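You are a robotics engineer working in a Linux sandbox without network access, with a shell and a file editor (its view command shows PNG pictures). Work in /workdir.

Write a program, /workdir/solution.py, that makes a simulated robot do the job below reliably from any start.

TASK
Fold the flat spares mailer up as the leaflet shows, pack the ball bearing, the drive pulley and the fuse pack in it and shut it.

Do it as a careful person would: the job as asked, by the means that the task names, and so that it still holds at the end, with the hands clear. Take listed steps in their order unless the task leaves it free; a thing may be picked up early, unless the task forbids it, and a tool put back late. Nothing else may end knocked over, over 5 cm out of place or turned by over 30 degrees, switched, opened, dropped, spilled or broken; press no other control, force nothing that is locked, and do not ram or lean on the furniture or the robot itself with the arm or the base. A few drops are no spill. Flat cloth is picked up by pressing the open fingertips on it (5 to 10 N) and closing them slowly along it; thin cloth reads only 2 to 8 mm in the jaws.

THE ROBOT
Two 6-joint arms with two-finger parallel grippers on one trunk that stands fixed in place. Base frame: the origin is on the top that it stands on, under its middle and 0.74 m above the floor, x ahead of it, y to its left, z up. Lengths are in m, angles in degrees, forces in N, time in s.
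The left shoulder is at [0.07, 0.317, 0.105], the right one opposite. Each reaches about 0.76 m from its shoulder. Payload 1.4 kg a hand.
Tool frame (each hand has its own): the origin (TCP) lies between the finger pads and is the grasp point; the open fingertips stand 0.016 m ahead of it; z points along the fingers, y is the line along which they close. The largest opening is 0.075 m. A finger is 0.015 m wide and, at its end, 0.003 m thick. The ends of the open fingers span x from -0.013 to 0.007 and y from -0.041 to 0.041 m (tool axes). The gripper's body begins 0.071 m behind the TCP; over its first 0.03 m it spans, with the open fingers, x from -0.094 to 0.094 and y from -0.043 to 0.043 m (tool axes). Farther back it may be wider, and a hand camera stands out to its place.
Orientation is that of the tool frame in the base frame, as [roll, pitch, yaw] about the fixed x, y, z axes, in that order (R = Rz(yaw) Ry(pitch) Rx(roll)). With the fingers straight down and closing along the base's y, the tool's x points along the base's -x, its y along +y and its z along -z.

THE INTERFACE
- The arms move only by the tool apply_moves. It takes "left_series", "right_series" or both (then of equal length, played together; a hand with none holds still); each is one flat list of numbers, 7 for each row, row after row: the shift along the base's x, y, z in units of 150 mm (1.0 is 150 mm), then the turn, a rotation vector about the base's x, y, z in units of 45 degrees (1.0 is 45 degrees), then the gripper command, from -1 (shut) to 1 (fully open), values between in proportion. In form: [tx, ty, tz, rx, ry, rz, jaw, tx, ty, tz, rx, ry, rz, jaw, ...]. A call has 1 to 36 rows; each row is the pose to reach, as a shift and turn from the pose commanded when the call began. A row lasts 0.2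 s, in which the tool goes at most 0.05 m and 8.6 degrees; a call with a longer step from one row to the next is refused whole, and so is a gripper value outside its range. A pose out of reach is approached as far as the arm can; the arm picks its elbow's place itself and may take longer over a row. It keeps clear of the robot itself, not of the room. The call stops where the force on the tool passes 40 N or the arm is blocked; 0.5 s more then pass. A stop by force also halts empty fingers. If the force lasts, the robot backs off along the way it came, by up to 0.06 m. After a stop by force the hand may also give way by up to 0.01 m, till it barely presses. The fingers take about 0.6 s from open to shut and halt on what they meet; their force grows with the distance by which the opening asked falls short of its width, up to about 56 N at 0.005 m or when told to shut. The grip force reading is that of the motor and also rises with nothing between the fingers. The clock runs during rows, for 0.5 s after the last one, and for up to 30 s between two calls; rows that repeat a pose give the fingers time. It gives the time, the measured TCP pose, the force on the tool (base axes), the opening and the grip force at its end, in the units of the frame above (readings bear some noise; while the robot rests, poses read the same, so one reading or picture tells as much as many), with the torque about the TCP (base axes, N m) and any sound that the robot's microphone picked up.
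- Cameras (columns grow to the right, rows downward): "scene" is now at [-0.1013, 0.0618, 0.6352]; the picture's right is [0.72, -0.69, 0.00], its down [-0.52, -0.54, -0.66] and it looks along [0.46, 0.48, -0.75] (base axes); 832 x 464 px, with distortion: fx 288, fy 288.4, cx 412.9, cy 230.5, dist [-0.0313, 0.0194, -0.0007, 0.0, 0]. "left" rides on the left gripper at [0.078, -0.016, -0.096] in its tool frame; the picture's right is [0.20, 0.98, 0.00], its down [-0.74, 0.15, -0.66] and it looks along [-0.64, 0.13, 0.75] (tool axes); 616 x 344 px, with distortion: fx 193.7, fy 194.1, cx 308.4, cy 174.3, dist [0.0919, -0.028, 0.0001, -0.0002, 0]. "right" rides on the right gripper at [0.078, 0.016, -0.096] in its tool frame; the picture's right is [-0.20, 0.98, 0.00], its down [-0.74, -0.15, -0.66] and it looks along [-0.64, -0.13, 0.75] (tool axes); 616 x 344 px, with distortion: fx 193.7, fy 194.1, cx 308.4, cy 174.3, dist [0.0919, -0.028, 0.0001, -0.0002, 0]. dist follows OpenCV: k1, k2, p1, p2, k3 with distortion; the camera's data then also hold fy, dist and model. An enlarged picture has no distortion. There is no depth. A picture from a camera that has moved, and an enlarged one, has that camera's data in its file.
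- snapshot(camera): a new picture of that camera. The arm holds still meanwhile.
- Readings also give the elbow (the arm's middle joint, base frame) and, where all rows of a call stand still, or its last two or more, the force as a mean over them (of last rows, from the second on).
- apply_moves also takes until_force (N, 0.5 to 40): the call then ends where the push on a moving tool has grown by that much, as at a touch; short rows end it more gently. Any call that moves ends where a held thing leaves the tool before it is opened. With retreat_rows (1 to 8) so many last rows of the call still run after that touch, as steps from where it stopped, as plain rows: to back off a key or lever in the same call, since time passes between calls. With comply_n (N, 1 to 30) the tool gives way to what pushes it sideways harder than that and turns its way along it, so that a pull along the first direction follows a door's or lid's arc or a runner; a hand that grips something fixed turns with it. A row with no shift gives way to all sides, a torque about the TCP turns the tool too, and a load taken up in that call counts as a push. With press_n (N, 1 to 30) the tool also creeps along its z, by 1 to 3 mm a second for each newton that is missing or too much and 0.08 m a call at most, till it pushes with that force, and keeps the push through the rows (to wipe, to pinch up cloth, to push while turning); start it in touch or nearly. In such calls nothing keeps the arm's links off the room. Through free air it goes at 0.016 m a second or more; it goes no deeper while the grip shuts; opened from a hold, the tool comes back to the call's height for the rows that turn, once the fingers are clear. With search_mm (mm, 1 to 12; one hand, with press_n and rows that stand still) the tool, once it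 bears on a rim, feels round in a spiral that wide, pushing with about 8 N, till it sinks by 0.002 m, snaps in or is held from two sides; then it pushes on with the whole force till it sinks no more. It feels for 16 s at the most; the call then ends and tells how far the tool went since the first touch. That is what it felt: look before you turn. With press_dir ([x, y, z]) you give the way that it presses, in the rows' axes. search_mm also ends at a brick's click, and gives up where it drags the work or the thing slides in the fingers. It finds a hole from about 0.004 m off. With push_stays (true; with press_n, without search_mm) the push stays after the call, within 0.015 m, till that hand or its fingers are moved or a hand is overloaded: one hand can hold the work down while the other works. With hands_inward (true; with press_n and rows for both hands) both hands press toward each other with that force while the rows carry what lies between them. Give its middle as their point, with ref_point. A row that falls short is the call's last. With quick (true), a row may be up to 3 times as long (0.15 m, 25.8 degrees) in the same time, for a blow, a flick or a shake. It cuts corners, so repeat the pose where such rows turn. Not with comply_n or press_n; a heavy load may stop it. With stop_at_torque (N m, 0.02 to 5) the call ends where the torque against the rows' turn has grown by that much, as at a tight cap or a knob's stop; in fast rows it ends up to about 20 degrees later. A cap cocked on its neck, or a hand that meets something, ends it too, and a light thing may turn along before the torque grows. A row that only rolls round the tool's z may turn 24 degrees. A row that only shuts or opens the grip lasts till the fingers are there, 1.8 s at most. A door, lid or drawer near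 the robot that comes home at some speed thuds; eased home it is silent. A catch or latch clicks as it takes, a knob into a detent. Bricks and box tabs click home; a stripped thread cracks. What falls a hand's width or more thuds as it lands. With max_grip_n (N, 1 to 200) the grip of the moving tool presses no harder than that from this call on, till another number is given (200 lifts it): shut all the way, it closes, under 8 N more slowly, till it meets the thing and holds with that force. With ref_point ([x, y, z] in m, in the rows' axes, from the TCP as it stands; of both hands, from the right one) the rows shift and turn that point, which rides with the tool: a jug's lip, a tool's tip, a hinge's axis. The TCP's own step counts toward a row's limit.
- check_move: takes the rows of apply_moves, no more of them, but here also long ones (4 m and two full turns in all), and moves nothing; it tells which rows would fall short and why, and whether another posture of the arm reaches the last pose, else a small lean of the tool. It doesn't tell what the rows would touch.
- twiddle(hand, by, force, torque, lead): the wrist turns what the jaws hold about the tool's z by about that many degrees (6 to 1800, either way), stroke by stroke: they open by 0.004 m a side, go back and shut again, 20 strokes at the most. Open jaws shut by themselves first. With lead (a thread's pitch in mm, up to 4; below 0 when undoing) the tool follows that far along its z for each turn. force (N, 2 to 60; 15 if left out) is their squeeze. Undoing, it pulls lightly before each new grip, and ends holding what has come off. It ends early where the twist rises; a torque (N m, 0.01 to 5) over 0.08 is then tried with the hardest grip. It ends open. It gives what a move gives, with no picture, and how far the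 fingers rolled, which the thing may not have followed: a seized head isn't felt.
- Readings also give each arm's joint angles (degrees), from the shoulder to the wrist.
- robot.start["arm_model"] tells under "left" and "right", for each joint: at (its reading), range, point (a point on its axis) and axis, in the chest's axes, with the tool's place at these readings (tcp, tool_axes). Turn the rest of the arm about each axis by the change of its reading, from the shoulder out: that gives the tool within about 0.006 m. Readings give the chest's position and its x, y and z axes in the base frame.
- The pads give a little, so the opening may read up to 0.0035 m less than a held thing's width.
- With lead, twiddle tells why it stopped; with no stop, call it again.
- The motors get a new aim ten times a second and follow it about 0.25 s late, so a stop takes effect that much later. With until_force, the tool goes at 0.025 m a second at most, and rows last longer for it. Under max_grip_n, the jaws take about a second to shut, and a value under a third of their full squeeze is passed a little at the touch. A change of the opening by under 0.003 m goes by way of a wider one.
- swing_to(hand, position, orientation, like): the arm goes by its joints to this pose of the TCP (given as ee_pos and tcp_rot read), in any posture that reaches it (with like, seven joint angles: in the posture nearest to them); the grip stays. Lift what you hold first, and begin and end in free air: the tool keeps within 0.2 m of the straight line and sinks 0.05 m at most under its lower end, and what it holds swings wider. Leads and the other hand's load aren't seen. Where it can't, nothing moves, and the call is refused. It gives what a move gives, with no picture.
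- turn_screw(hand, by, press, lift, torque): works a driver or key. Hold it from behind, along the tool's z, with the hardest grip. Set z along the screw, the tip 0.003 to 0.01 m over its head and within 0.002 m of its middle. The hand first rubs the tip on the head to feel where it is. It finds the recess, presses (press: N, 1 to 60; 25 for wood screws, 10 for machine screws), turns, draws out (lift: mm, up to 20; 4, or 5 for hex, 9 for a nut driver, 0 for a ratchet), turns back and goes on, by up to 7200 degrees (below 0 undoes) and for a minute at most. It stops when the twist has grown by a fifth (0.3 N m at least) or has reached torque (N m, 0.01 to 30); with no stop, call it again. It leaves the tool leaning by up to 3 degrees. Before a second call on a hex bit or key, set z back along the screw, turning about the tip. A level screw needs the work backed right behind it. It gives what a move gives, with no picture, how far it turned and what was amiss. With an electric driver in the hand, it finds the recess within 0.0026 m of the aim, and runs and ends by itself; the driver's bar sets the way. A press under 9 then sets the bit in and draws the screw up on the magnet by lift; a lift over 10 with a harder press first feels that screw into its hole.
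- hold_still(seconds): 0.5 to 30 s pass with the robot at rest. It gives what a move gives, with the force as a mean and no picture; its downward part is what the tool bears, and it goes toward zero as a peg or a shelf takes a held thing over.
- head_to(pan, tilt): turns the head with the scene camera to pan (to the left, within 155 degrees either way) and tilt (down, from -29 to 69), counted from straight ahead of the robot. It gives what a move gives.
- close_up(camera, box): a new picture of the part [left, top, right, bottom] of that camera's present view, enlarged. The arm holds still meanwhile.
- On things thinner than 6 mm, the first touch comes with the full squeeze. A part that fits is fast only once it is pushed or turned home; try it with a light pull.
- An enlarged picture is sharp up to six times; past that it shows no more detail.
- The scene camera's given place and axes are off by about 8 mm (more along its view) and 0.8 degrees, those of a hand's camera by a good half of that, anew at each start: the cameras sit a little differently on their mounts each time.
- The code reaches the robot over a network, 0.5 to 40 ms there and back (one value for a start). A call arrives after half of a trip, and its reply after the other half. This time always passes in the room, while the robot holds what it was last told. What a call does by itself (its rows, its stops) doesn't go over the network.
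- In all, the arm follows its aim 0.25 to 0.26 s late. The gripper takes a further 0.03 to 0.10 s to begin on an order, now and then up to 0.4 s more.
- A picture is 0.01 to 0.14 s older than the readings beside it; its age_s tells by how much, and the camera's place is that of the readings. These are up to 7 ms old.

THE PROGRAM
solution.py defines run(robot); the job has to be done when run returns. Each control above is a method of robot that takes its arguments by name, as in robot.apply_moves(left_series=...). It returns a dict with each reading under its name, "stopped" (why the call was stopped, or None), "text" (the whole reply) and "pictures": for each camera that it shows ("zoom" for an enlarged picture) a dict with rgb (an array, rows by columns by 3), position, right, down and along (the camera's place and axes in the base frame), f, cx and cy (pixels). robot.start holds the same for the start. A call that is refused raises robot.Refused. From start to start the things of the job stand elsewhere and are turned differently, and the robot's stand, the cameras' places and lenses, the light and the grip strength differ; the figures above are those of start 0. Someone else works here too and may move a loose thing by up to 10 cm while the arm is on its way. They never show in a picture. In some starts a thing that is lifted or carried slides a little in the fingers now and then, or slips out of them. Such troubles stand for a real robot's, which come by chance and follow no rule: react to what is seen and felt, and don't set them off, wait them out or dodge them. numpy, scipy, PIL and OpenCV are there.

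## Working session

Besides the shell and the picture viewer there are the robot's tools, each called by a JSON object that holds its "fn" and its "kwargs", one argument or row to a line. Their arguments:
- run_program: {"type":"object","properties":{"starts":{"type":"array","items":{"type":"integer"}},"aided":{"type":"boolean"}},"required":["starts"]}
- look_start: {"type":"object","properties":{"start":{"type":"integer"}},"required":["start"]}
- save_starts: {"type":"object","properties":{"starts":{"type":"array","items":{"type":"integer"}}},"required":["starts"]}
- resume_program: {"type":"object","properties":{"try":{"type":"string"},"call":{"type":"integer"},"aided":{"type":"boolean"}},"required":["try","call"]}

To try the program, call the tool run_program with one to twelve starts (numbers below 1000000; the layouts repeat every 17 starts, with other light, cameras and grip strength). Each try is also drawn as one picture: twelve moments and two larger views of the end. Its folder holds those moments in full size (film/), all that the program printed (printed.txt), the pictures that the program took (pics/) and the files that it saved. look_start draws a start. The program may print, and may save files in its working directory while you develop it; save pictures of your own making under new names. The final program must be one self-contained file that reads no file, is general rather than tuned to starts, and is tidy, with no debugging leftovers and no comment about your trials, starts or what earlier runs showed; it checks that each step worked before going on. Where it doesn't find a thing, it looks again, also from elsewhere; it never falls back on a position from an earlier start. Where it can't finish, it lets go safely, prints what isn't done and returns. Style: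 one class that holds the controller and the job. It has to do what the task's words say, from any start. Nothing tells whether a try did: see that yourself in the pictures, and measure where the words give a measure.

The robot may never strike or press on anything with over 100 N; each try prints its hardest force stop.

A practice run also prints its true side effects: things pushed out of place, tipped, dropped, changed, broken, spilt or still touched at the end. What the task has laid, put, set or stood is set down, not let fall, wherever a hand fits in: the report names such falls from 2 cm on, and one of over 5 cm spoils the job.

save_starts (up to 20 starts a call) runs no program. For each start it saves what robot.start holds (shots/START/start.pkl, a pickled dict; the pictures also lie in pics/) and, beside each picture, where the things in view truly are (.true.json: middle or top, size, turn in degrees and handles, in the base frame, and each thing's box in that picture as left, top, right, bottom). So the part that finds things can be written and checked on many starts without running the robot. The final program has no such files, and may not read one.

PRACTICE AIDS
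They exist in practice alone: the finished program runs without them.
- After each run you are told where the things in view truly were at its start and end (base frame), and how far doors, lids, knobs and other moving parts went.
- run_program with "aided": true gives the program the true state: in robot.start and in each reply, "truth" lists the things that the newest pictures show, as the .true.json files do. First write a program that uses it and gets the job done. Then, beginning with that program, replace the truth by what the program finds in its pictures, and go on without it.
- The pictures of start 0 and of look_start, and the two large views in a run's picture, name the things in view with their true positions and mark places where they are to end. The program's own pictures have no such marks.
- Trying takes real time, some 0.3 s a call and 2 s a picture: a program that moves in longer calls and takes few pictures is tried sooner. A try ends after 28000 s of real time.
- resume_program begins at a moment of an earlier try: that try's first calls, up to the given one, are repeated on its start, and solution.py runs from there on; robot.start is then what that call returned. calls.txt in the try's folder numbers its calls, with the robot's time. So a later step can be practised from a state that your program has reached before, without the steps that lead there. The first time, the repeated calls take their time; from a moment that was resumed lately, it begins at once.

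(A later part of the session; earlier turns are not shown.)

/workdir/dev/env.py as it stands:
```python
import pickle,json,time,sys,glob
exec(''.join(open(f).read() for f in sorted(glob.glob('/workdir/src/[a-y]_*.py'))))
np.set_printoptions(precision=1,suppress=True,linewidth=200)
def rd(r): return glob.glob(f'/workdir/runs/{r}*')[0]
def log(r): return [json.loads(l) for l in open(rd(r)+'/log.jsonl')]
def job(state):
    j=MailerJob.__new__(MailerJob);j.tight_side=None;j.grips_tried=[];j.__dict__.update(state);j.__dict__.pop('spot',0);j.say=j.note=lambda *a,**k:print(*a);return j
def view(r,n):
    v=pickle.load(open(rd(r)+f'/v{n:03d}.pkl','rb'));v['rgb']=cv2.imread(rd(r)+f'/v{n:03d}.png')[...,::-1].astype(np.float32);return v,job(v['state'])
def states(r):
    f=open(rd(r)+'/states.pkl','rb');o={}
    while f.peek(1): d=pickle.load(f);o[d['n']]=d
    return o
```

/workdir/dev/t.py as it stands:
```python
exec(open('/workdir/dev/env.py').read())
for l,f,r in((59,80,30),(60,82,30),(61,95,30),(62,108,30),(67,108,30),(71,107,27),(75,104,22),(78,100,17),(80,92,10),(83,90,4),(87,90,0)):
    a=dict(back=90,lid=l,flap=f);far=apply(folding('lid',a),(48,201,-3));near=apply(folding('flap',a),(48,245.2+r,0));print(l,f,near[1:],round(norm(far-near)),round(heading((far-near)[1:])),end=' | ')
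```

```bash
cd /workdir; wc -l src/*; ls dev; cat /tmp/t.py
```

```text
   347 src/a_head.py
   115 src/a_track.py
    99 src/a_view.py
   388 src/b_ctrl.py
   275 src/c_bench.py
   126 src/c_blank.py
   337 src/d_fold.py
   248 src/f_job.py
  1935 total
all.py
ang.py
best.py
cal1.pkl
cal1.py
cal2.py
cal3.pkl
cal3.py
cal4.py
cal5.py
cam.py
chg.py
clk.py
clr.py
dry.py
e1.py
e2.py
e3.py
e4.py
e5.py
e6.py
ed.py
ee.py
env.py
final.py
fit.py
fr.py
full.py
hist.py
hook.py
latch.py
lay.py
leaf.py
lib.py
lidst.py
lint.py
margin.py
maxf.py
mk.py
o.py
off.py
op.py
ov.py
pre.py
pry.py
sh.sh
sheet.py
short.py
sl.sh
spots.py
sum.sh
t.py
t1.py
tab.py
tft.py
top.py
tr.py
true_poses.json
tshut.py
tv.py
x.py
y.py
exec(open('/workdir/dev/env.py').read())
r='111_start1105';S=states(r);print(list(S));j=job(S[min(k for k in S if k>200)]);print(j.place)
for l in log(r):
    if 203<=l['n']<=219:
        j.reading=l['r'];T=l['T']
        for k in('aim','command','way','force'): setattr(j,k,{h:np.array(v) for h,v in l[k].items()})
        j.point={'left':vec(0,-6,-14),'right':vec(0,39,0)}
        print(l['n'],[(j.in_box(j.tip(h)),j.in_box(j.target(h)[:3,3]),(rot(z=-j.place[2])@l['r'][h+'_force']).round()) for h in HANDS].__repr__().replace('array','').replace(' ',''),*[T[k]['now'] for k in('left side','right side','left lid wing','right lid wing','lid')],T['flat spares mailer']['centre'],T['flat spares mailer']['yaw'])
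```

```bash
cd /workdir; cat src/d_fold.py
```

```text
    # ------------------------------------------------------------ folding

    def panel(self, name, angle=None):
        """Takes a panel's points from the flat blank to the base frame, with its own crease at this angle."""
        return flat_frame(self.place) @ folding(name, self.angles if angle is None else {**self.angles, name: angle})

    def wait(self, seconds):
        self.call('hold_still', seconds=seconds)

    def hold_down(self, hand, x, y, force=22, hold=(10, 22), z=CARD, point=(0, 0, 0)):
        """Presses the mailer onto the bench at a point on the hand's own side."""
        spot = self.at(SIDE[hand] * x, y, z)
        self.go(hand, *self.lift(hand, 70),
                dict(to=vec(*spot[:2], 70), axes=self.hold(hand, *hold), jaw=0, point=point, swing=True),
                dict(to=spot + (0, 0, 12)), dict(to=spot, speed=25), dict(force=(0, 0, -force)))

    def hold_wall(self, hand):
        """Holds the mailer down by a finger laid across the top of a side, clear of the other hand's work."""
        side = SIDE[hand]
        self.hold_down(hand, 92, -48, 17, hold=(0, 70), z=50, point=(0, -6 * side, -14))
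        # A side that leans in catches the wing, so the finger draws it outward.
        self.go(hand, to=self.target(hand)[:3, 3] + self.toward(2 * side, 0, 0), force=self.toward(3 * side, 0, -17))

    def pry_side(self, hand, force):
        """Lifts a side by the friction on its cut edge till it keeps a gap to the bench."""
        side, name, other = SIDE[hand], hand + ' side', OTHER[hand]

        def pry(angle):
            pose = self.panel(name, angle)
            return dict(to=apply(pose, (side * 141, 0, 0.5)), axes=self.hold(hand, 0, 5 - angle / 4),
                        force=pose[:3, :3] @ (-force * side, 0, min(5, 0.4 * angle)), speed=20)

        self.hold_down(other, 78, 0, 21)
        self.go(hand, to=self.at(side * 148, 0, 14), axes=self.hold(hand, 0, 5), point=(0, -39 * side, 0),
                jaw=OPEN, swing=True)
        self.settle(hand)
        self.go(hand, dict(to=self.at(side * 146, 0, -1), speed=20), dict(force=(0, 0, -2), rows=2))
        self.move(**{hand: dict(to=self.at(side * 141, 0, 0), force=self.toward(-force * side, 0, -2)),
                     other: dict(force=self.toward((force - 5) * side, 0, -21))})
        self.say('in', h=HANDS)  # DEV
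        self.go(hand, *map(pry, range(0, 29, 4)))
        self.say('pried', h=hand)  # DEV
        slipped = side * self.in_box(self.tip(hand))[0] < 110
        if not slipped:
            self.wait(6)
        self.say('held', h=hand)  # DEV
        self.move(**{hand: [dict(force=(0, 0, 0)), dict(to=self.at(side * 152, 0, 22))],
                     other: dict(force=self.toward(2 * side, 0, -21))})
        self.go(other, *self.lift(other, 25))
        if slipped:
            raise Failed(f'the finger slipped off the {name}')

    def raise_side(self, hand):
        side, name = SIDE[hand], hand + ' side'
        self.hold_down(OTHER[hand], 35, 0, 22)
        self.say('rests')  # DEV
        self.go(hand, to=self.at(side * 152, 0, 12), axes=self.hold(hand, 0, 58), jaw=0, point=(0, 0, 0), swing=True)
        self.settle(hand)
        self.go(hand, dict(to=self.at(side * 146, 0, 1), speed=20), dict(to=self.at(side * 125, 0, 1), speed=20))
        self.say('under', h=hand)  # DEV
        if side * self.in_box(self.tip(hand))[0] > 135:
            raise Failed(f'the finger did not get under the {name}')

        def push(angle, force):
            pose = self.panel(name, angle)
            return dict(to=apply(pose, (side * (125 + angle / 30), 0, -0.4)), force=pose[:3, 2] * force)

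        self.go(hand, *[push(angle, 5 if angle < 60 else 3.5) for angle in range(15, 136, 10)])
        self.WATCH = (name, hand + ' back ear')  # DEV
        self.ease(hand, push(142, 9), push(149, 11), dict(push(149, 11.5), rows=3), push(149, 9.8))
        self.wait(9)
        self.say('over', h=hand)  # DEV
        self.angles.update({name: 88.0, hand + ' front ear': -22.0, hand + ' back ear': -22.0})
        self.go(hand, push(140, 4), *[push(angle, 0) for angle in range(125, 60, -20)])

    def grip_pose(self, name, angle, spot, along, thumb):
        """Leg to a grip on a panel: the tips at `spot`, the fingers along one way, their straight edges another."""
        pose = self.panel(name, angle)
        along = unit(vec(*along))
        across = unit(np.cross(along, thumb))
        return dict(to=apply(pose, spot), axes=pose[:3, :3] @ np.array([np.cross(across, along), across, along]).T)

    def check_pinch(self, hand, name):
        self.say('pinched', h=hand)  # DEV
        if self.opening(hand) < 1:
            raise Failed(f'the fingers missed the {name}')

    def pinch_fold(self, hand, name, x, y, slants, first, most, last):
        """Pinches an ear or a wing at x, y from its outer edge, bends it too far, and lets go where it stays.

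        Of the fingers' slants toward the base's middle, it takes the first that leaves the joints room.
        """
        def grip(angle, slant, out=0):
            along = unit(vec(-np.sign(x), -np.sign(y) * slant, 0))
            return self.grip_pose(name, angle, vec(x, y, CARD / 2) - out * along, along, (0, -np.sign(y), 0))

        slant = max(slants, key=lambda slant: min(7, self.room(
            hand, [grip(first, slant, 38), grip(first, slant), grip(most, slant), grip(last, slant, 38)])))
        outside, astride = (dict(grip(first, slant), to=grip(min(first, self.angles[name] + 25), slant, out)['to'])
                            for out in (38, 0))
        self.go(hand, **outside, jaw=66, point=(0, 0, 0), swing=True)
        self.go(hand, astride, dict(grip(first, slant), jaw=0, rows=7), dict(rows=2))
        self.check_pinch(hand, name)
        self.go(hand, *[grip(angle, slant) for angle in np.linspace(first, most, 13)[1:]])
        self.wait(9)
        self.say('over', h=hand)  # DEV
        self.angles[name] = min(last, 0.59 * most)
        self.go(hand, *[grip(angle, slant) for angle in np.linspace(most, last, 7)[1:]],
                dict(jaw=26, rows=3), grip(last, slant, 38))

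    def side_grip(self, hand, angle, y, depth):
        """Leg that sets the fingers astride the hand's own side, this far below its top."""
        side = SIDE[hand]
        return self.grip_pose(hand + ' side', angle, (side * (139.7 - depth), y, CARD / 2), (-side, 0, 0), (0, -1, 0))

    def fold_ear(self, hand, end):
        """Folds an ear in while the other hand holds its own side, leant out of the way."""
        name, other, way = f'{hand} {end} ear', OTHER[hand], 1 if end == 'back' else -1

        def holder(angle, depth=18):
            return self.side_grip(other, angle, -30 * way, depth)

        self.go(other, dict(holder(85, -20), jaw=50, point=(0, 0, 0), swing=True), holder(85), dict(jaw=0, rows=4),
                holder(66))
        self.angles[hand + ' side'] = 83.0
        self.pinch_fold(hand, name, SIDE[hand] * 123, 100 * way, (0, 0.05, 0.1, 0.15, 0.2),
                        max(4, self.angles[name] + 20), 157, 93 + way)
        self.rest(hand)
        upright = 95 if self.angles[other + ' front ear'] > 60 else 91
        self.go(other, holder(upright), dict(jaw=25, rows=3), holder(91, -20))

    def straighten_side(self, hand):
        angle = self.angles[hand + ' side']
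        self.go(hand, dict(self.side_grip(hand, angle, 0, -20), jaw=50, point=(0, 0, 0), swing=True),
                self.side_grip(hand, angle, 0, 18), dict(jaw=0, rows=4), self.side_grip(hand, 94, 0, 18), dict(rows=15),
                dict(jaw=25, rows=3), self.side_grip(hand, 92, 0, -20))

    def front_pose(self, wall, roll):
        """Takes the inner wall's points to the base frame, for the front wall's angle and the roll over it."""
        return flat_frame(self.place) @ folding('inner', dict(front=wall, top=roll / 2, inner=roll / 2))

    def slip_under(self, hand, x, y, turn, lean, toward):
        """Lays a finger under a flat panel at x, y while the other hand lifts that end of the mailer."""
        side, other = SIDE[hand], OTHER[hand]

        def grip(depth, angle=90):
            return self.side_grip(other, angle, 10 * np.sign(y), depth)

        raised = dict(to=grip(24)['to'] + (0, 0, 34), axes=rot(*self.toward(7 * np.sign(y), 0, 0)) @ grip(24)['axes'])
        self.move(**{other: dict(**grip(-25), jaw=50, point=(0, 0, 0), swing=True),
                     hand: dict(to=self.at(side * (x + 44), y, 40), axes=self.hold(hand, turn, lean - 8 * (y < 0), toward),
                                jaw=OPEN, point=(0, -39 * side * np.sign(y), 0), swing=True)})
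        self.move(**{other: [grip(24), dict(jaw=0, rows=5), raised], hand: dict(to=self.at(side * (x + 44), y, 15))})
        self.say('lifted', h=HANDS)  # DEV
        self.go(hand, dict(to=self.at(side * x, y, 15), axes=self.hold(hand, turn, lean, toward), speed=40),
                dict(to=self.at(side * x, y, 7), speed=20))
        self.go(other, dict(grip(24, 86 if y < 0 else 90), speed=30), dict(jaw=25, rows=3), grip(-25))
        self.say('down', h=HANDS)  # DEV

    def raise_front(self, hand, most=100):
        """Raises the front wall on one finger, then pinches the inner wall and breaks its crease."""
        side = SIDE[hand]
        self.hold_down(OTHER[hand], 40, 18, 20, hold=(90, 35, 90, -12))

        def push(wall):
            pose = self.front_pose(wall, 12)
            return dict(to=apply(pose, (side * 64, -144, min(-1, wall / 4 - 15))), force=3 * pose[:3, 2],
                        axes=self.hold(hand, 165 - wall * 5 / 6, 52 - wall / 6))

        def grip(wall, roll, force=0, depth=26):
            self.angles.update(front=wall, top=min(12, roll / 2))
            leg = self.grip_pose('inner', roll - self.angles['top'], (side * 60, depth - 168.4, CARD / 2),
                                 (-0.7 * side, 1, 0), (side, 0, 0))
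            return dict(leg, force=-force * self.panel('front')[:3, 2])

        self.go(hand, *[push(wall) for wall in range(20, 81, 10)],
                dict(grip(85, 0), point=(0, 0, 0), jaw=10), dict(jaw=0, rows=4))
        self.check_pinch(hand, 'inner wall')
        self.go(hand, *[grip(85 - roll / 2, roll, min(5, roll / 10)) for roll in np.linspace(0, most, 6)[1:]])
        self.wait(5)
        self.say('over', h=hand)  # DEV
        way_out = grip(40, 75, 2), grip(45, 52), dict(jaw=25, rows=3), grip(45, 52, depth=-15)
        self.angles.update(front=43, top=1, inner=53)
        self.go(hand, *way_out)
        self.say('free', h=hand)  # DEV

    def roll_front(self, hand):
        """Sweeps the inner wall over the ears with the far finger and squeezes it flat against them."""
        def fingers(near, far, z, push=0, press=0, rise=0):
            return dict(to=self.at(SIDE[hand] * 48, (near + far) / 2, z + rise / 2), jaw=np.hypot(far - near, rise), speed=40,
                        axes=self.hold(hand, 90, 30, 90, heading((far - near, rise))), force=self.toward(0, push, -press))

        if self.top_bent:
            # The inner wall overhangs the ears already, so the near finger raises the front wall under it.
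            over, behind = fingers(-128, -88, 80, rise=28), fingers(-128, -88, 34, rise=28)
            path = [fingers(-100, -60, 35, 2, rise=28), fingers(-82, -42, 36, 3, rise=24), fingers(-72, -36, 36, 3, 2, 14),
                    fingers(-77, -37, 38, 0, 8, 3)]
        else:
            # The more the inner wall is bent already, the less it lifts the front wall.
            lag = np.interp(self.angles['top'] + self.angles['inner'], (62, 76, 95), (0, 13, 17))
            over, behind = fingers(-134, -130, 105), fingers(-134, -130, 68)
            path = [fingers(-102 - lag, -98 - lag, 80 - lag, 2), fingers(-80 - lag, -64 - lag, 78 - lag, 2, 2),
                    fingers(-82 - lag, -44 - lag, 70 - 0.7 * lag, 2, 5), fingers(-87 - lag, -37 - lag, 57 - 0.4 * lag, 1, 7),
                    fingers(-79, -38, 43, -1, 9)]
        self.hold_down(OTHER[hand], 40, 18, 20, hold=(90, 35, 90, -12))
        self.go(hand, *self.lift(hand, 105), dict(over, swing=True), behind)
        self.ease(hand, *path, fingers(-75, -38, 28, -2, 8), fingers(-72, -40, 14, 0, 4))
        if self.tip(hand)[2] > 26:
            raise Failed('the inner wall does not go down')
        self.ease(hand, fingers(-71, -49, 12), fingers(-66, -66, 12), dict(rows=5))
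        self.say('squeezed', h=hand)  # DEV
        if self.opening(hand) > 30:
            raise Failed('the inner wall has jammed between the fingers')
        self.top_bent = True
        self.seat_tabs(hand)
        self.go(hand, jaw=30, rows=3)

    def seat_tabs(self, hand):
        """Presses on the wall's top with the other hand and eases the squeeze till both tabs click home."""
        other = OTHER[hand]
        self.angles.update(front=90, top=85, inner=95)
        for tries, force in enumerate((21, 22, 25)):
            with suppress(Failed):
                if tries:
                    # A side that leans in catches the wall's top, so a finger's flank pushes it outward.
                    self.hold_down(other, 57, -10, 15, hold=(0, 10))
                    self.move(**{other: dict(axes=self.hold(other, 0, 19 + tries)), hand: dict(jaw=14, rows=7)})
                    self.ease(hand, dict(jaw=0, rows=5))
                self.hold_down(other, 45, -63, force, hold=(0, 15), z=54)
                for jaw in (12, 0, 14, 0, 14, 0):
                    if self.clicks < 2:
                        self.ease(hand, dict(jaw=jaw, rows=5))
            if self.clicks > 1:
                return self.go(other, *self.lift(other, 80))
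        raise Failed('the tabs have not clicked home')

    def press_front(self):
        """Presses the latched wall's top level with both hands."""
        for hand in HANDS:
            self.hold_down(hand, 55, -63, 8, hold=(0, 20), z=52)
        self.move(**{hand: dict(force=(0, 0, -18)) for hand in HANDS})
        self.wait(4)

    def raise_back(self, hand):
        """Raises the back wall and the lid on a finger under the flap, then pinches the flap and folds it."""
        side = SIDE[hand]
        self.hold_down(OTHER[hand], 25, 0, 20, hold=(90, 35, 90, 9))

        def carry(wall):
            self.angles.update(back=wall, lid=6)
            pose = self.panel('flap')
            return dict(to=apply(pose, (side * 55, 270, min(-1, (wall - 84) / 6))), force=1.5 * pose[:3, 2],
                        axes=self.hold(hand, 1.17 * wall - 15, 56 + wall / 9, 75 + 0.17 * wall))

        def grip(wall, flap, out=0):
            self.angles.update(back=wall, lid=3, flap=flap)
            return self.grip_pose('flap', flap, (side * (55 + out), 270, CARD / 2), (-3.5 * side, -1, 0), (0, -1, 0))

        self.ease(hand, *[carry(wall) for wall in np.linspace(12, 86, 7)])
        self.go(hand, dict(grip(88, 0), point=(0, 0, 0), jaw=10, speed=40), dict(jaw=0, rows=4))
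        self.check_pinch(hand, 'flap')
        self.wait(6)
        self.ease(hand, *[dict(grip(np.interp(flap, (10, 50, 127), (72, 52, 38)), flap), force=(0, 0, 0))
                          for flap in np.linspace(10, 127, 9)])
        self.wait(8)
        self.go(hand, grip(41, 110), grip(44, 92), grip(46, 76), dict(jaw=25, rows=3), grip(46, 76, 45))
        self.angles['lid'] = 0.0

    def fold_wing(self, hand, wing):
        if hand == wing:
            self.pinch_fold(hand, wing + ' wing', SIDE[wing] * 108, 185, (-0.05, -0.1, 0, -0.15, -0.2), 22, 119, 70)
        else:
            over = dict(to=self.at(SIDE[hand] * 90, 60, 150), axes=self.hold(hand, 0, 35, 0), swing=True)
            self.go(hand, over)
            self.pinch_fold(hand, wing + ' wing', SIDE[wing] * 104, 157, (-0.17, -0.1, -0.25, -0.05), 96, 156, 97)
            self.go(hand, over)

    def shut_lid(self, hand):
        """Swings the lid over on the far finger, tucks the flap in with the near one and lowers both."""
        side, other, wall, lid = SIDE[hand], OTHER[hand], self.angles['back'], self.angles['lid']

        def push(wall, lid, force, y=207, jaw=OPEN):
            self.angles.update(back=wall, lid=lid)
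            pose = self.panel('lid')
            x, gap, drag, lean = (np.interp(wall + lid, (35, 90, 120, 140), values) for values in (
                (62, 58, 52, 48), (-15, -1, -2, -3), (0, 0, -0.2, -0.3), (58, 62, 50, 35)))
            axes, point = self.hold(hand, min(90, wall + lid), lean), (0, -39 * side, 0)
            if not jaw:
                gap, drag, axes, point = -5, 0.4, self.hold(hand, 45, 55), (0, 0, 0)
            return dict(to=apply(pose, (side * x, y, gap)), axes=axes, jaw=jaw, point=point,
                        force=force * pose[:3, :3] @ (0, drag, 1))

        def tuck(lid, flap, force, reach=27, spare=0):
            self.angles.update(back=90, lid=lid, flap=flap)
            far = apply(folding('lid', self.angles), (side * 48, 208, -3))
            near = apply(folding('flap', self.angles), (side * 48, 245.2 + reach, 0))
            jaw = min(OPEN, norm(far - near) + spare)
            return dict(to=self.at(*(far + unit(near - far) * jaw / 2)), jaw=jaw, point=(0, 0, 0), speed=30, rows=2,
                        axes=self.hold(hand, 90, 35, 90, heading((far - near)[1:])), force=force * self.panel('lid')[:3, 2])

        shares = np.linspace(0, 1, 5)
        if lid < 38:
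            behind, *path = [push(wall - 3 + share * (93 - wall), lid + 6 * share, 2.3 * share) for share in shares]
            path += [push(90, angle, 2.5) for angle in (20, 30, 40, 50) if angle > lid + 6]
        else:
            # A lid that is bent already is pushed near its crease, or its wings would jam on the ears.
            behind, *path = [push(wall - 8 + share * (98 - wall), lid, 4 * share, 136, 0) for share in shares]
            path += [push(90, 59, force, y, 0) for y, force in ((160, 3), (185, 2.5), (207, 2.2))]
            path += [dict(path[-1], jaw=OPEN, point=(0, -39 * side, 0), speed=25)]
        self.hold_wall(other)
        self.go(hand, dict(behind, to=behind['to'] + self.toward(55 * side, 0, 15), swing=True), behind)
        self.ease(hand, *path, tuck(59, 74, 2.5, spare=25))
        wings_went_in = self.tip(hand)[2] < 106
        if wings_went_in:
            self.ease(hand, tuck(60, 78, 2.5), tuck(61, 94, 2.5), tuck(62, 108, 2.5))
            self.go(other, dict(force=(0, 0, 0)), dict(to=self.at(-125 * side, -45, 54)))
            self.ease(hand, tuck(67, 109, 2.5), tuck(71, 109, 2.5), tuck(75, 107, 2.5, 23), tuck(78, 102, 3, 15),
                      tuck(81, 96, 3.5, 4, 2), tuck(85, 92, 4, -6, 3), tuck(91, 90, 4, -11, 3))
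            self.wait(8)
            self.say('low', h=hand)  # DEV
            self.ease(hand, dict(to=self.target(hand)[:3, 3] + (0, 0, 24), force=(0, 0, 0), speed=10))
        self.go(hand, dict(jaw=OPEN), *self.lift(hand, 175))

    def press_lid(self, hand):
        """Presses the lid level with the front wall, a fingertip on each."""
        self.go(hand, dict(to=self.at(0, -54, 95), axes=self.hold(hand, 90, 20, 90, -3), jaw=21, point=(0, 0, 0), swing=True),
                dict(to=self.at(0, -54, 66)))
        self.settle(hand, within=1.5)
        self.ease(hand, dict(to=self.at(0, -54, 52), speed=15), dict(force=(0, 0, -6)))
        self.wait(8)
        self.say('pressed', h=hand)  # DEV
        if self.tip(hand)[2] > 58:
            raise Failed('the lid does not go down level')
        self.go(hand, dict(to=self.at(0, -54, 64), force=(0, 0, 0), speed=10))
        self.go(hand, *self.lift(hand, 110))
```

```bash
cd /workdir; cat src/f_job.py
```

```text
    # ------------------------------------------------------------ the job

    def observe(self, *options):
        """Finds the mailer anew. Each option bounds some creases; the one best borne out gives their angles."""
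        options = options or ({},)
        extremes = [{**self.angles, **{name: bounds[end] for name, bounds in ranges.items()}}
                    for ranges in options for end in (0, 1)]
        points = np.vstack([apply(flat_frame(self.place) @ folding(name, angles), EDGES[name][0])
                            for name in PANELS for angles in extremes])
        for slide, margin in ((32, vec(12, 0, 0)), (112, vec(100, 100, 0))):
            view = self.look_at(np.vstack([points - margin, points + margin]))
            fits = [(*fit_mailer(view, self.place, self.angles, ranges, slide), ranges) for ranges in options]
            [self.compare(*fit) for fit in fits]  # DEV
            evidence, borne, place, angles, ranges = max(fits, key=lambda fit: fit[0])
            if borne > 0.88 and evidence > 70:
                break
        if borne < 0.7 or evidence < 20:
            raise Failed('the mailer is not to be made out')
        self.place = place
        self.angles.update({name: angles[name] for name in ranges})
        return ranges

    def slide_tray(self, hands, goal):
        """Pinches a standing side and slides the mailer to a place by it."""
        def grip(hand, depth):
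            return self.side_grip(hand, 88, -10, depth)

        hand = max(hands, key=lambda hand: self.room(hand, [grip(hand, -25)]))
        self.go(hand, dict(grip(hand, -25), jaw=36, point=(0, 0, 0), swing=True), grip(hand, 20), dict(jaw=0, rows=5))
        self.place = goal
        self.go(hand, dict(grip(hand, 20), speed=40), dict(rows=2), dict(jaw=25, rows=3), grip(hand, -25))

    def recentre(self, step):
        """Brings the mailer to its spot for a step, unless it lies near enough."""
        goal, standing = self.spot(step), [hand for hand in HANDS if self.angles[hand + ' side'] > 60]
        for _ in range(2):
            if norm((goal - self.place) / ((8, 10, 3) if self.tight_side else (16, 28, 8))) < 1:
                return
            self.say('recentre', goal - self.place)  # DEV
            if not standing:
                return self.drag_blank()
            self.attempt(self.slide_tray, standing, goal)
            self.observe()

    def attempt(self, step, *arguments):
        """Runs a step and takes the hands away. Tells whether it ran through."""
        try:
            step(*arguments)
            self.rest()
            return True
        except (Failed, self.robot.Refused) as trouble:
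            print(f'A step was cut short: {trouble}')
            self.say('TROUBLE', step.__name__, str(trouble)[:160])  # DEV
            self.let_go()
            return False

    def insist(self, spot, step, least, *options):
        """Repeats a step till it has bent the creases and the picture shows them folded as far as `least` asks."""
        def folded():
            return all(self.angles[name] >= angle for name, angle in least.items())

        if folded(): return  # DEV
        bent = False
        for tries in range(4):
            if tries: self.again(list(least))  # DEV
            self.recentre(spot)
            self.attempt(step)
            bent = bent or folded()
            self.observe(*options)
            if bent and folded():
                return
        raise Failed(f'the {" or the ".join(least)} does not stay folded')

    def clear_spot(self):
        """Sees what room there is for the work, and parks the parts that lie there or on the blank's way."""
        in_the_way = MAP_GRID[(self.clear < 0) & (self.inland > 50) & (norm(MAP_GRID - WORK_SPOT[:2] - (100, 0)) < 210)]
        if len(in_the_way) > 350:
            self.tight_side = 'left' if in_the_way[:, 1].mean() > 0 else 'right'
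        goal = self.spot('blank')
        first, last = (apply(flat_frame(place), BLANK_MIDDLE) for place in (self.place, goal))
        turn = wrap(goal[2] - self.place[2])
        poses = [frame(first + min(1, share) * (last - first), rot(z=self.place[2] + max(0, share - 1) * turn))
                 for share in np.linspace(0, 2, 41)]
        from_work = distance_from(footprint(*[apply(pose, OUTLINE - BLANK_MIDDLE) for pose in poses],
                                            *[apply(flat_frame(self.spot(step)), OUTLINE) for step in TIGHT_SPOTS],
                                            apply(flat_frame(goal), ELBOW_ROOM)))
        self.say('spot', goal, len(in_the_way));self.drawmap('map.png', from_work == 0)  # DEV
        for name in sorted(self.parts, key=lambda name: norm((self.parts[name] - goal)[:2]), reverse=True):
            for _ in range(4):
                if name not in self.parts:
                    self.seek_part(name)
                if (on_map(from_work, self.parts[name]) > 34
                        or self.attempt(lambda: self.park(name, *self.pick_up(name, self.plan_grip(name)), from_work))):
                    break

    def lay_out(self):
        self.clear_spot()
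        self.say('cleared')  # DEV
        self.drag_blank()
        self.say('dragged')  # DEV
        self.calibrate()
        self.drag_blank()
        if self.T: self.tie()  # DEV

    def fold_sides(self):
        def pry():
            for force in (14.5, 15.5, 16.5):
                pried = self.attempt(self.pry_side, hand, force)
                self.observe({hand + ' side': (0, 15 if pried else 95)})
                if pried or self.angles[hand + ' side'] > 20:
                    return

        def step():
            if hand in tried and self.angles[hand + ' side'] < 20:
                pry()
            tried.add(hand)
            self.raise_side(hand)

        tried = set()
        for hand in HANDS:
            pry()
        for hand in HANDS:
            self.insist('blank', step, {hand + ' side': 80},
                        {hand + ' side': (0, 95), hand + ' front ear': (-50, 5), hand + ' back ear': (-50, 5)})

    def fold_ears(self):
        for hand in HANDS[::-1]:
            for end in ('back', 'front'):
                name = f'{hand} {end} ear'
                self.insist(name, lambda: self.fold_ear(hand, end), {name: 87}, {**STANDING_SIDES, name: (-50, 110)})

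    def fold_front(self):
        def lift():
            self.slip_under(first, 64, -144, 165, 52, 90)
            self.raise_front(first)

        first = self.tight_side or 'right'
        self.WATCH = ('front', 'top', 'inner', 'right front ear', 'right side')  # DEV
        self.insist('front', lift, dict(front=28, inner=40), dict(STANDING_SIDES, front=(40, 46), inner=(50, 60)),
                    dict(STANDING_SIDES, front=(0, 70), inner=(0, 75)))
        self.clicks = 0
        for tries in range(4):
            if tries: self.again('latch')  # DEV
            self.recentre('front')
            for leaning in [hand for hand in HANDS if self.angles[hand + ' side'] < 80]:
                self.say('straighten', leaning)  # DEV
                self.attempt(self.straighten_side, leaning)
                self.observe(STANDING_SIDES)
            self.attempt(self.roll_front, OTHER[first] if tries % 2 and not self.tight_side else first)
            self.observe(dict(front=(88, 90), top=(84, 86), inner=(94, 96)),
                         dict(STANDING_SIDES, front=(30, 60), top=(0, 35), inner=(40, 80)))
            if self.angles['front'] < 82:
                self.clicks = 0
            elif self.clicks > 1:
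                break
        if self.angles['front'] < 82:
            raise Failed("the front wall's tabs do not take")
        self.angles.update(front=89.5, top=84, inner=95.5,
                           **{f'{hand} {name}': 89.5 for hand in HANDS for name in ('side', 'front ear')})
        self.attempt(self.press_front)
        self.observe()

    def fold_back(self):
        def step():
            self.slip_under(hand, 55, 270, -15, 56, 75)
            self.raise_back(hand)

        hand = OTHER.get(self.tight_side, 'right')
        self.WATCH = ('back', 'lid', 'flap')  # DEV
        self.insist('back', step, dict(back=25, flap=55), dict(back=(0, 60), flap=(0, 90)))

    def fold_wings(self):
        def begin():
            self.insist('wings up', lambda: self.fold_wing(wing, wing), {name: 58}, {'back': (20, 55), name: (0, 85)})

        def finish():
            if self.angles[name] < 50:
                begin()
                self.recentre('wings over')
            self.fold_wing(OTHER[wing], wing)

        wings = {wing: wing + ' wing' for wing in HANDS}
        for wing, name in wings.items():
            begin()
        for wing, name in wings.items():
            self.angles[name] = min(self.angles[name], 72)
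            self.insist('wings over', finish, {name: 80}, {'back': (20, 55), name: (40, 100)})

    def packed(self, name, slack):
        """Whether the head sees a part near its place in the tray, clear of where the wings and the flap go."""
        view = self.look_at(apply(flat_frame(self.place), circle(120, 20)))
        if not self.see_part(name, view, self.place, CARD, within=7):
            return False
        x, y, _ = self.in_box(self.parts[name] * (1, 1, 0))
        return abs(x) < 60 and -31 < y < 44 and norm(vec(x, y) - PARTS[name]['slot'][:2]) < slack

    def pack(self):
        for name in PARTS:
            for tries in range(9):
                if name not in self.parts:
                    self.seek_part(name)
                self.recentre('tray')
                self.attempt(self.put_in, name)
                self.observe()
                if self.packed(name, 20 if tries < 3 else np.inf):
                    break
            else:
                raise Failed(f'the {name} would not go into the mailer')

    def lid_is_down(self):
        down = dict(back=(85, 89), lid=(82, 95), flap=(85, 92))
        sprung = [dict(back=(34, 56), lid=(lid, lid + 12), flap=(74, 76)) for lid in range(0, 60, 12)]
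        return self.observe(down, *sprung) is down

    def shut(self):
        self.WATCH = ('back', 'lid', 'flap', 'left side', 'right side')  # DEV
        hand, down = OTHER.get(self.tight_side, 'right'), False
        for tries in range(4):
            if tries: self.again('shut')  # DEV
            if not down:
                self.recentre('tray')
                self.attempt(self.shut_lid, hand)
                if not self.lid_is_down():
                    continue
            pressed = self.attempt(self.press_lid, hand)
            down = self.lid_is_down()
            if pressed and down:
                return
        raise Failed('the lid does not stay shut')

    def work(self):
        """Does the stages in their order. If one can't be done, lets go and tells what is left."""
        stages = {'finding the things': self.survey, 'laying out the blank': self.lay_out,
                  'the sides': self.fold_sides, 'the ears': self.fold_ears, 'the front wall': self.fold_front,
                  'the back wall and the flap': self.fold_back, 'the wings': self.fold_wings,
                  'packing the parts': self.pack, 'shutting the lid': self.shut}
        for done, stage in enumerate(stages.values()):
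            if done < self.FROM: continue  # DEV
            try:
                stage()
                self.say('OK', done, stage.__name__)  # DEV
            except (Failed, self.robot.Refused) as trouble:
                self.say('FAILED', str(trouble)[:150])  # DEV
                self.let_go()
                print(f'Stopped: {trouble}. Not done: {", ".join(list(stages)[done:])}.')
                return
        print('The mailer is folded, packed and shut.')
```

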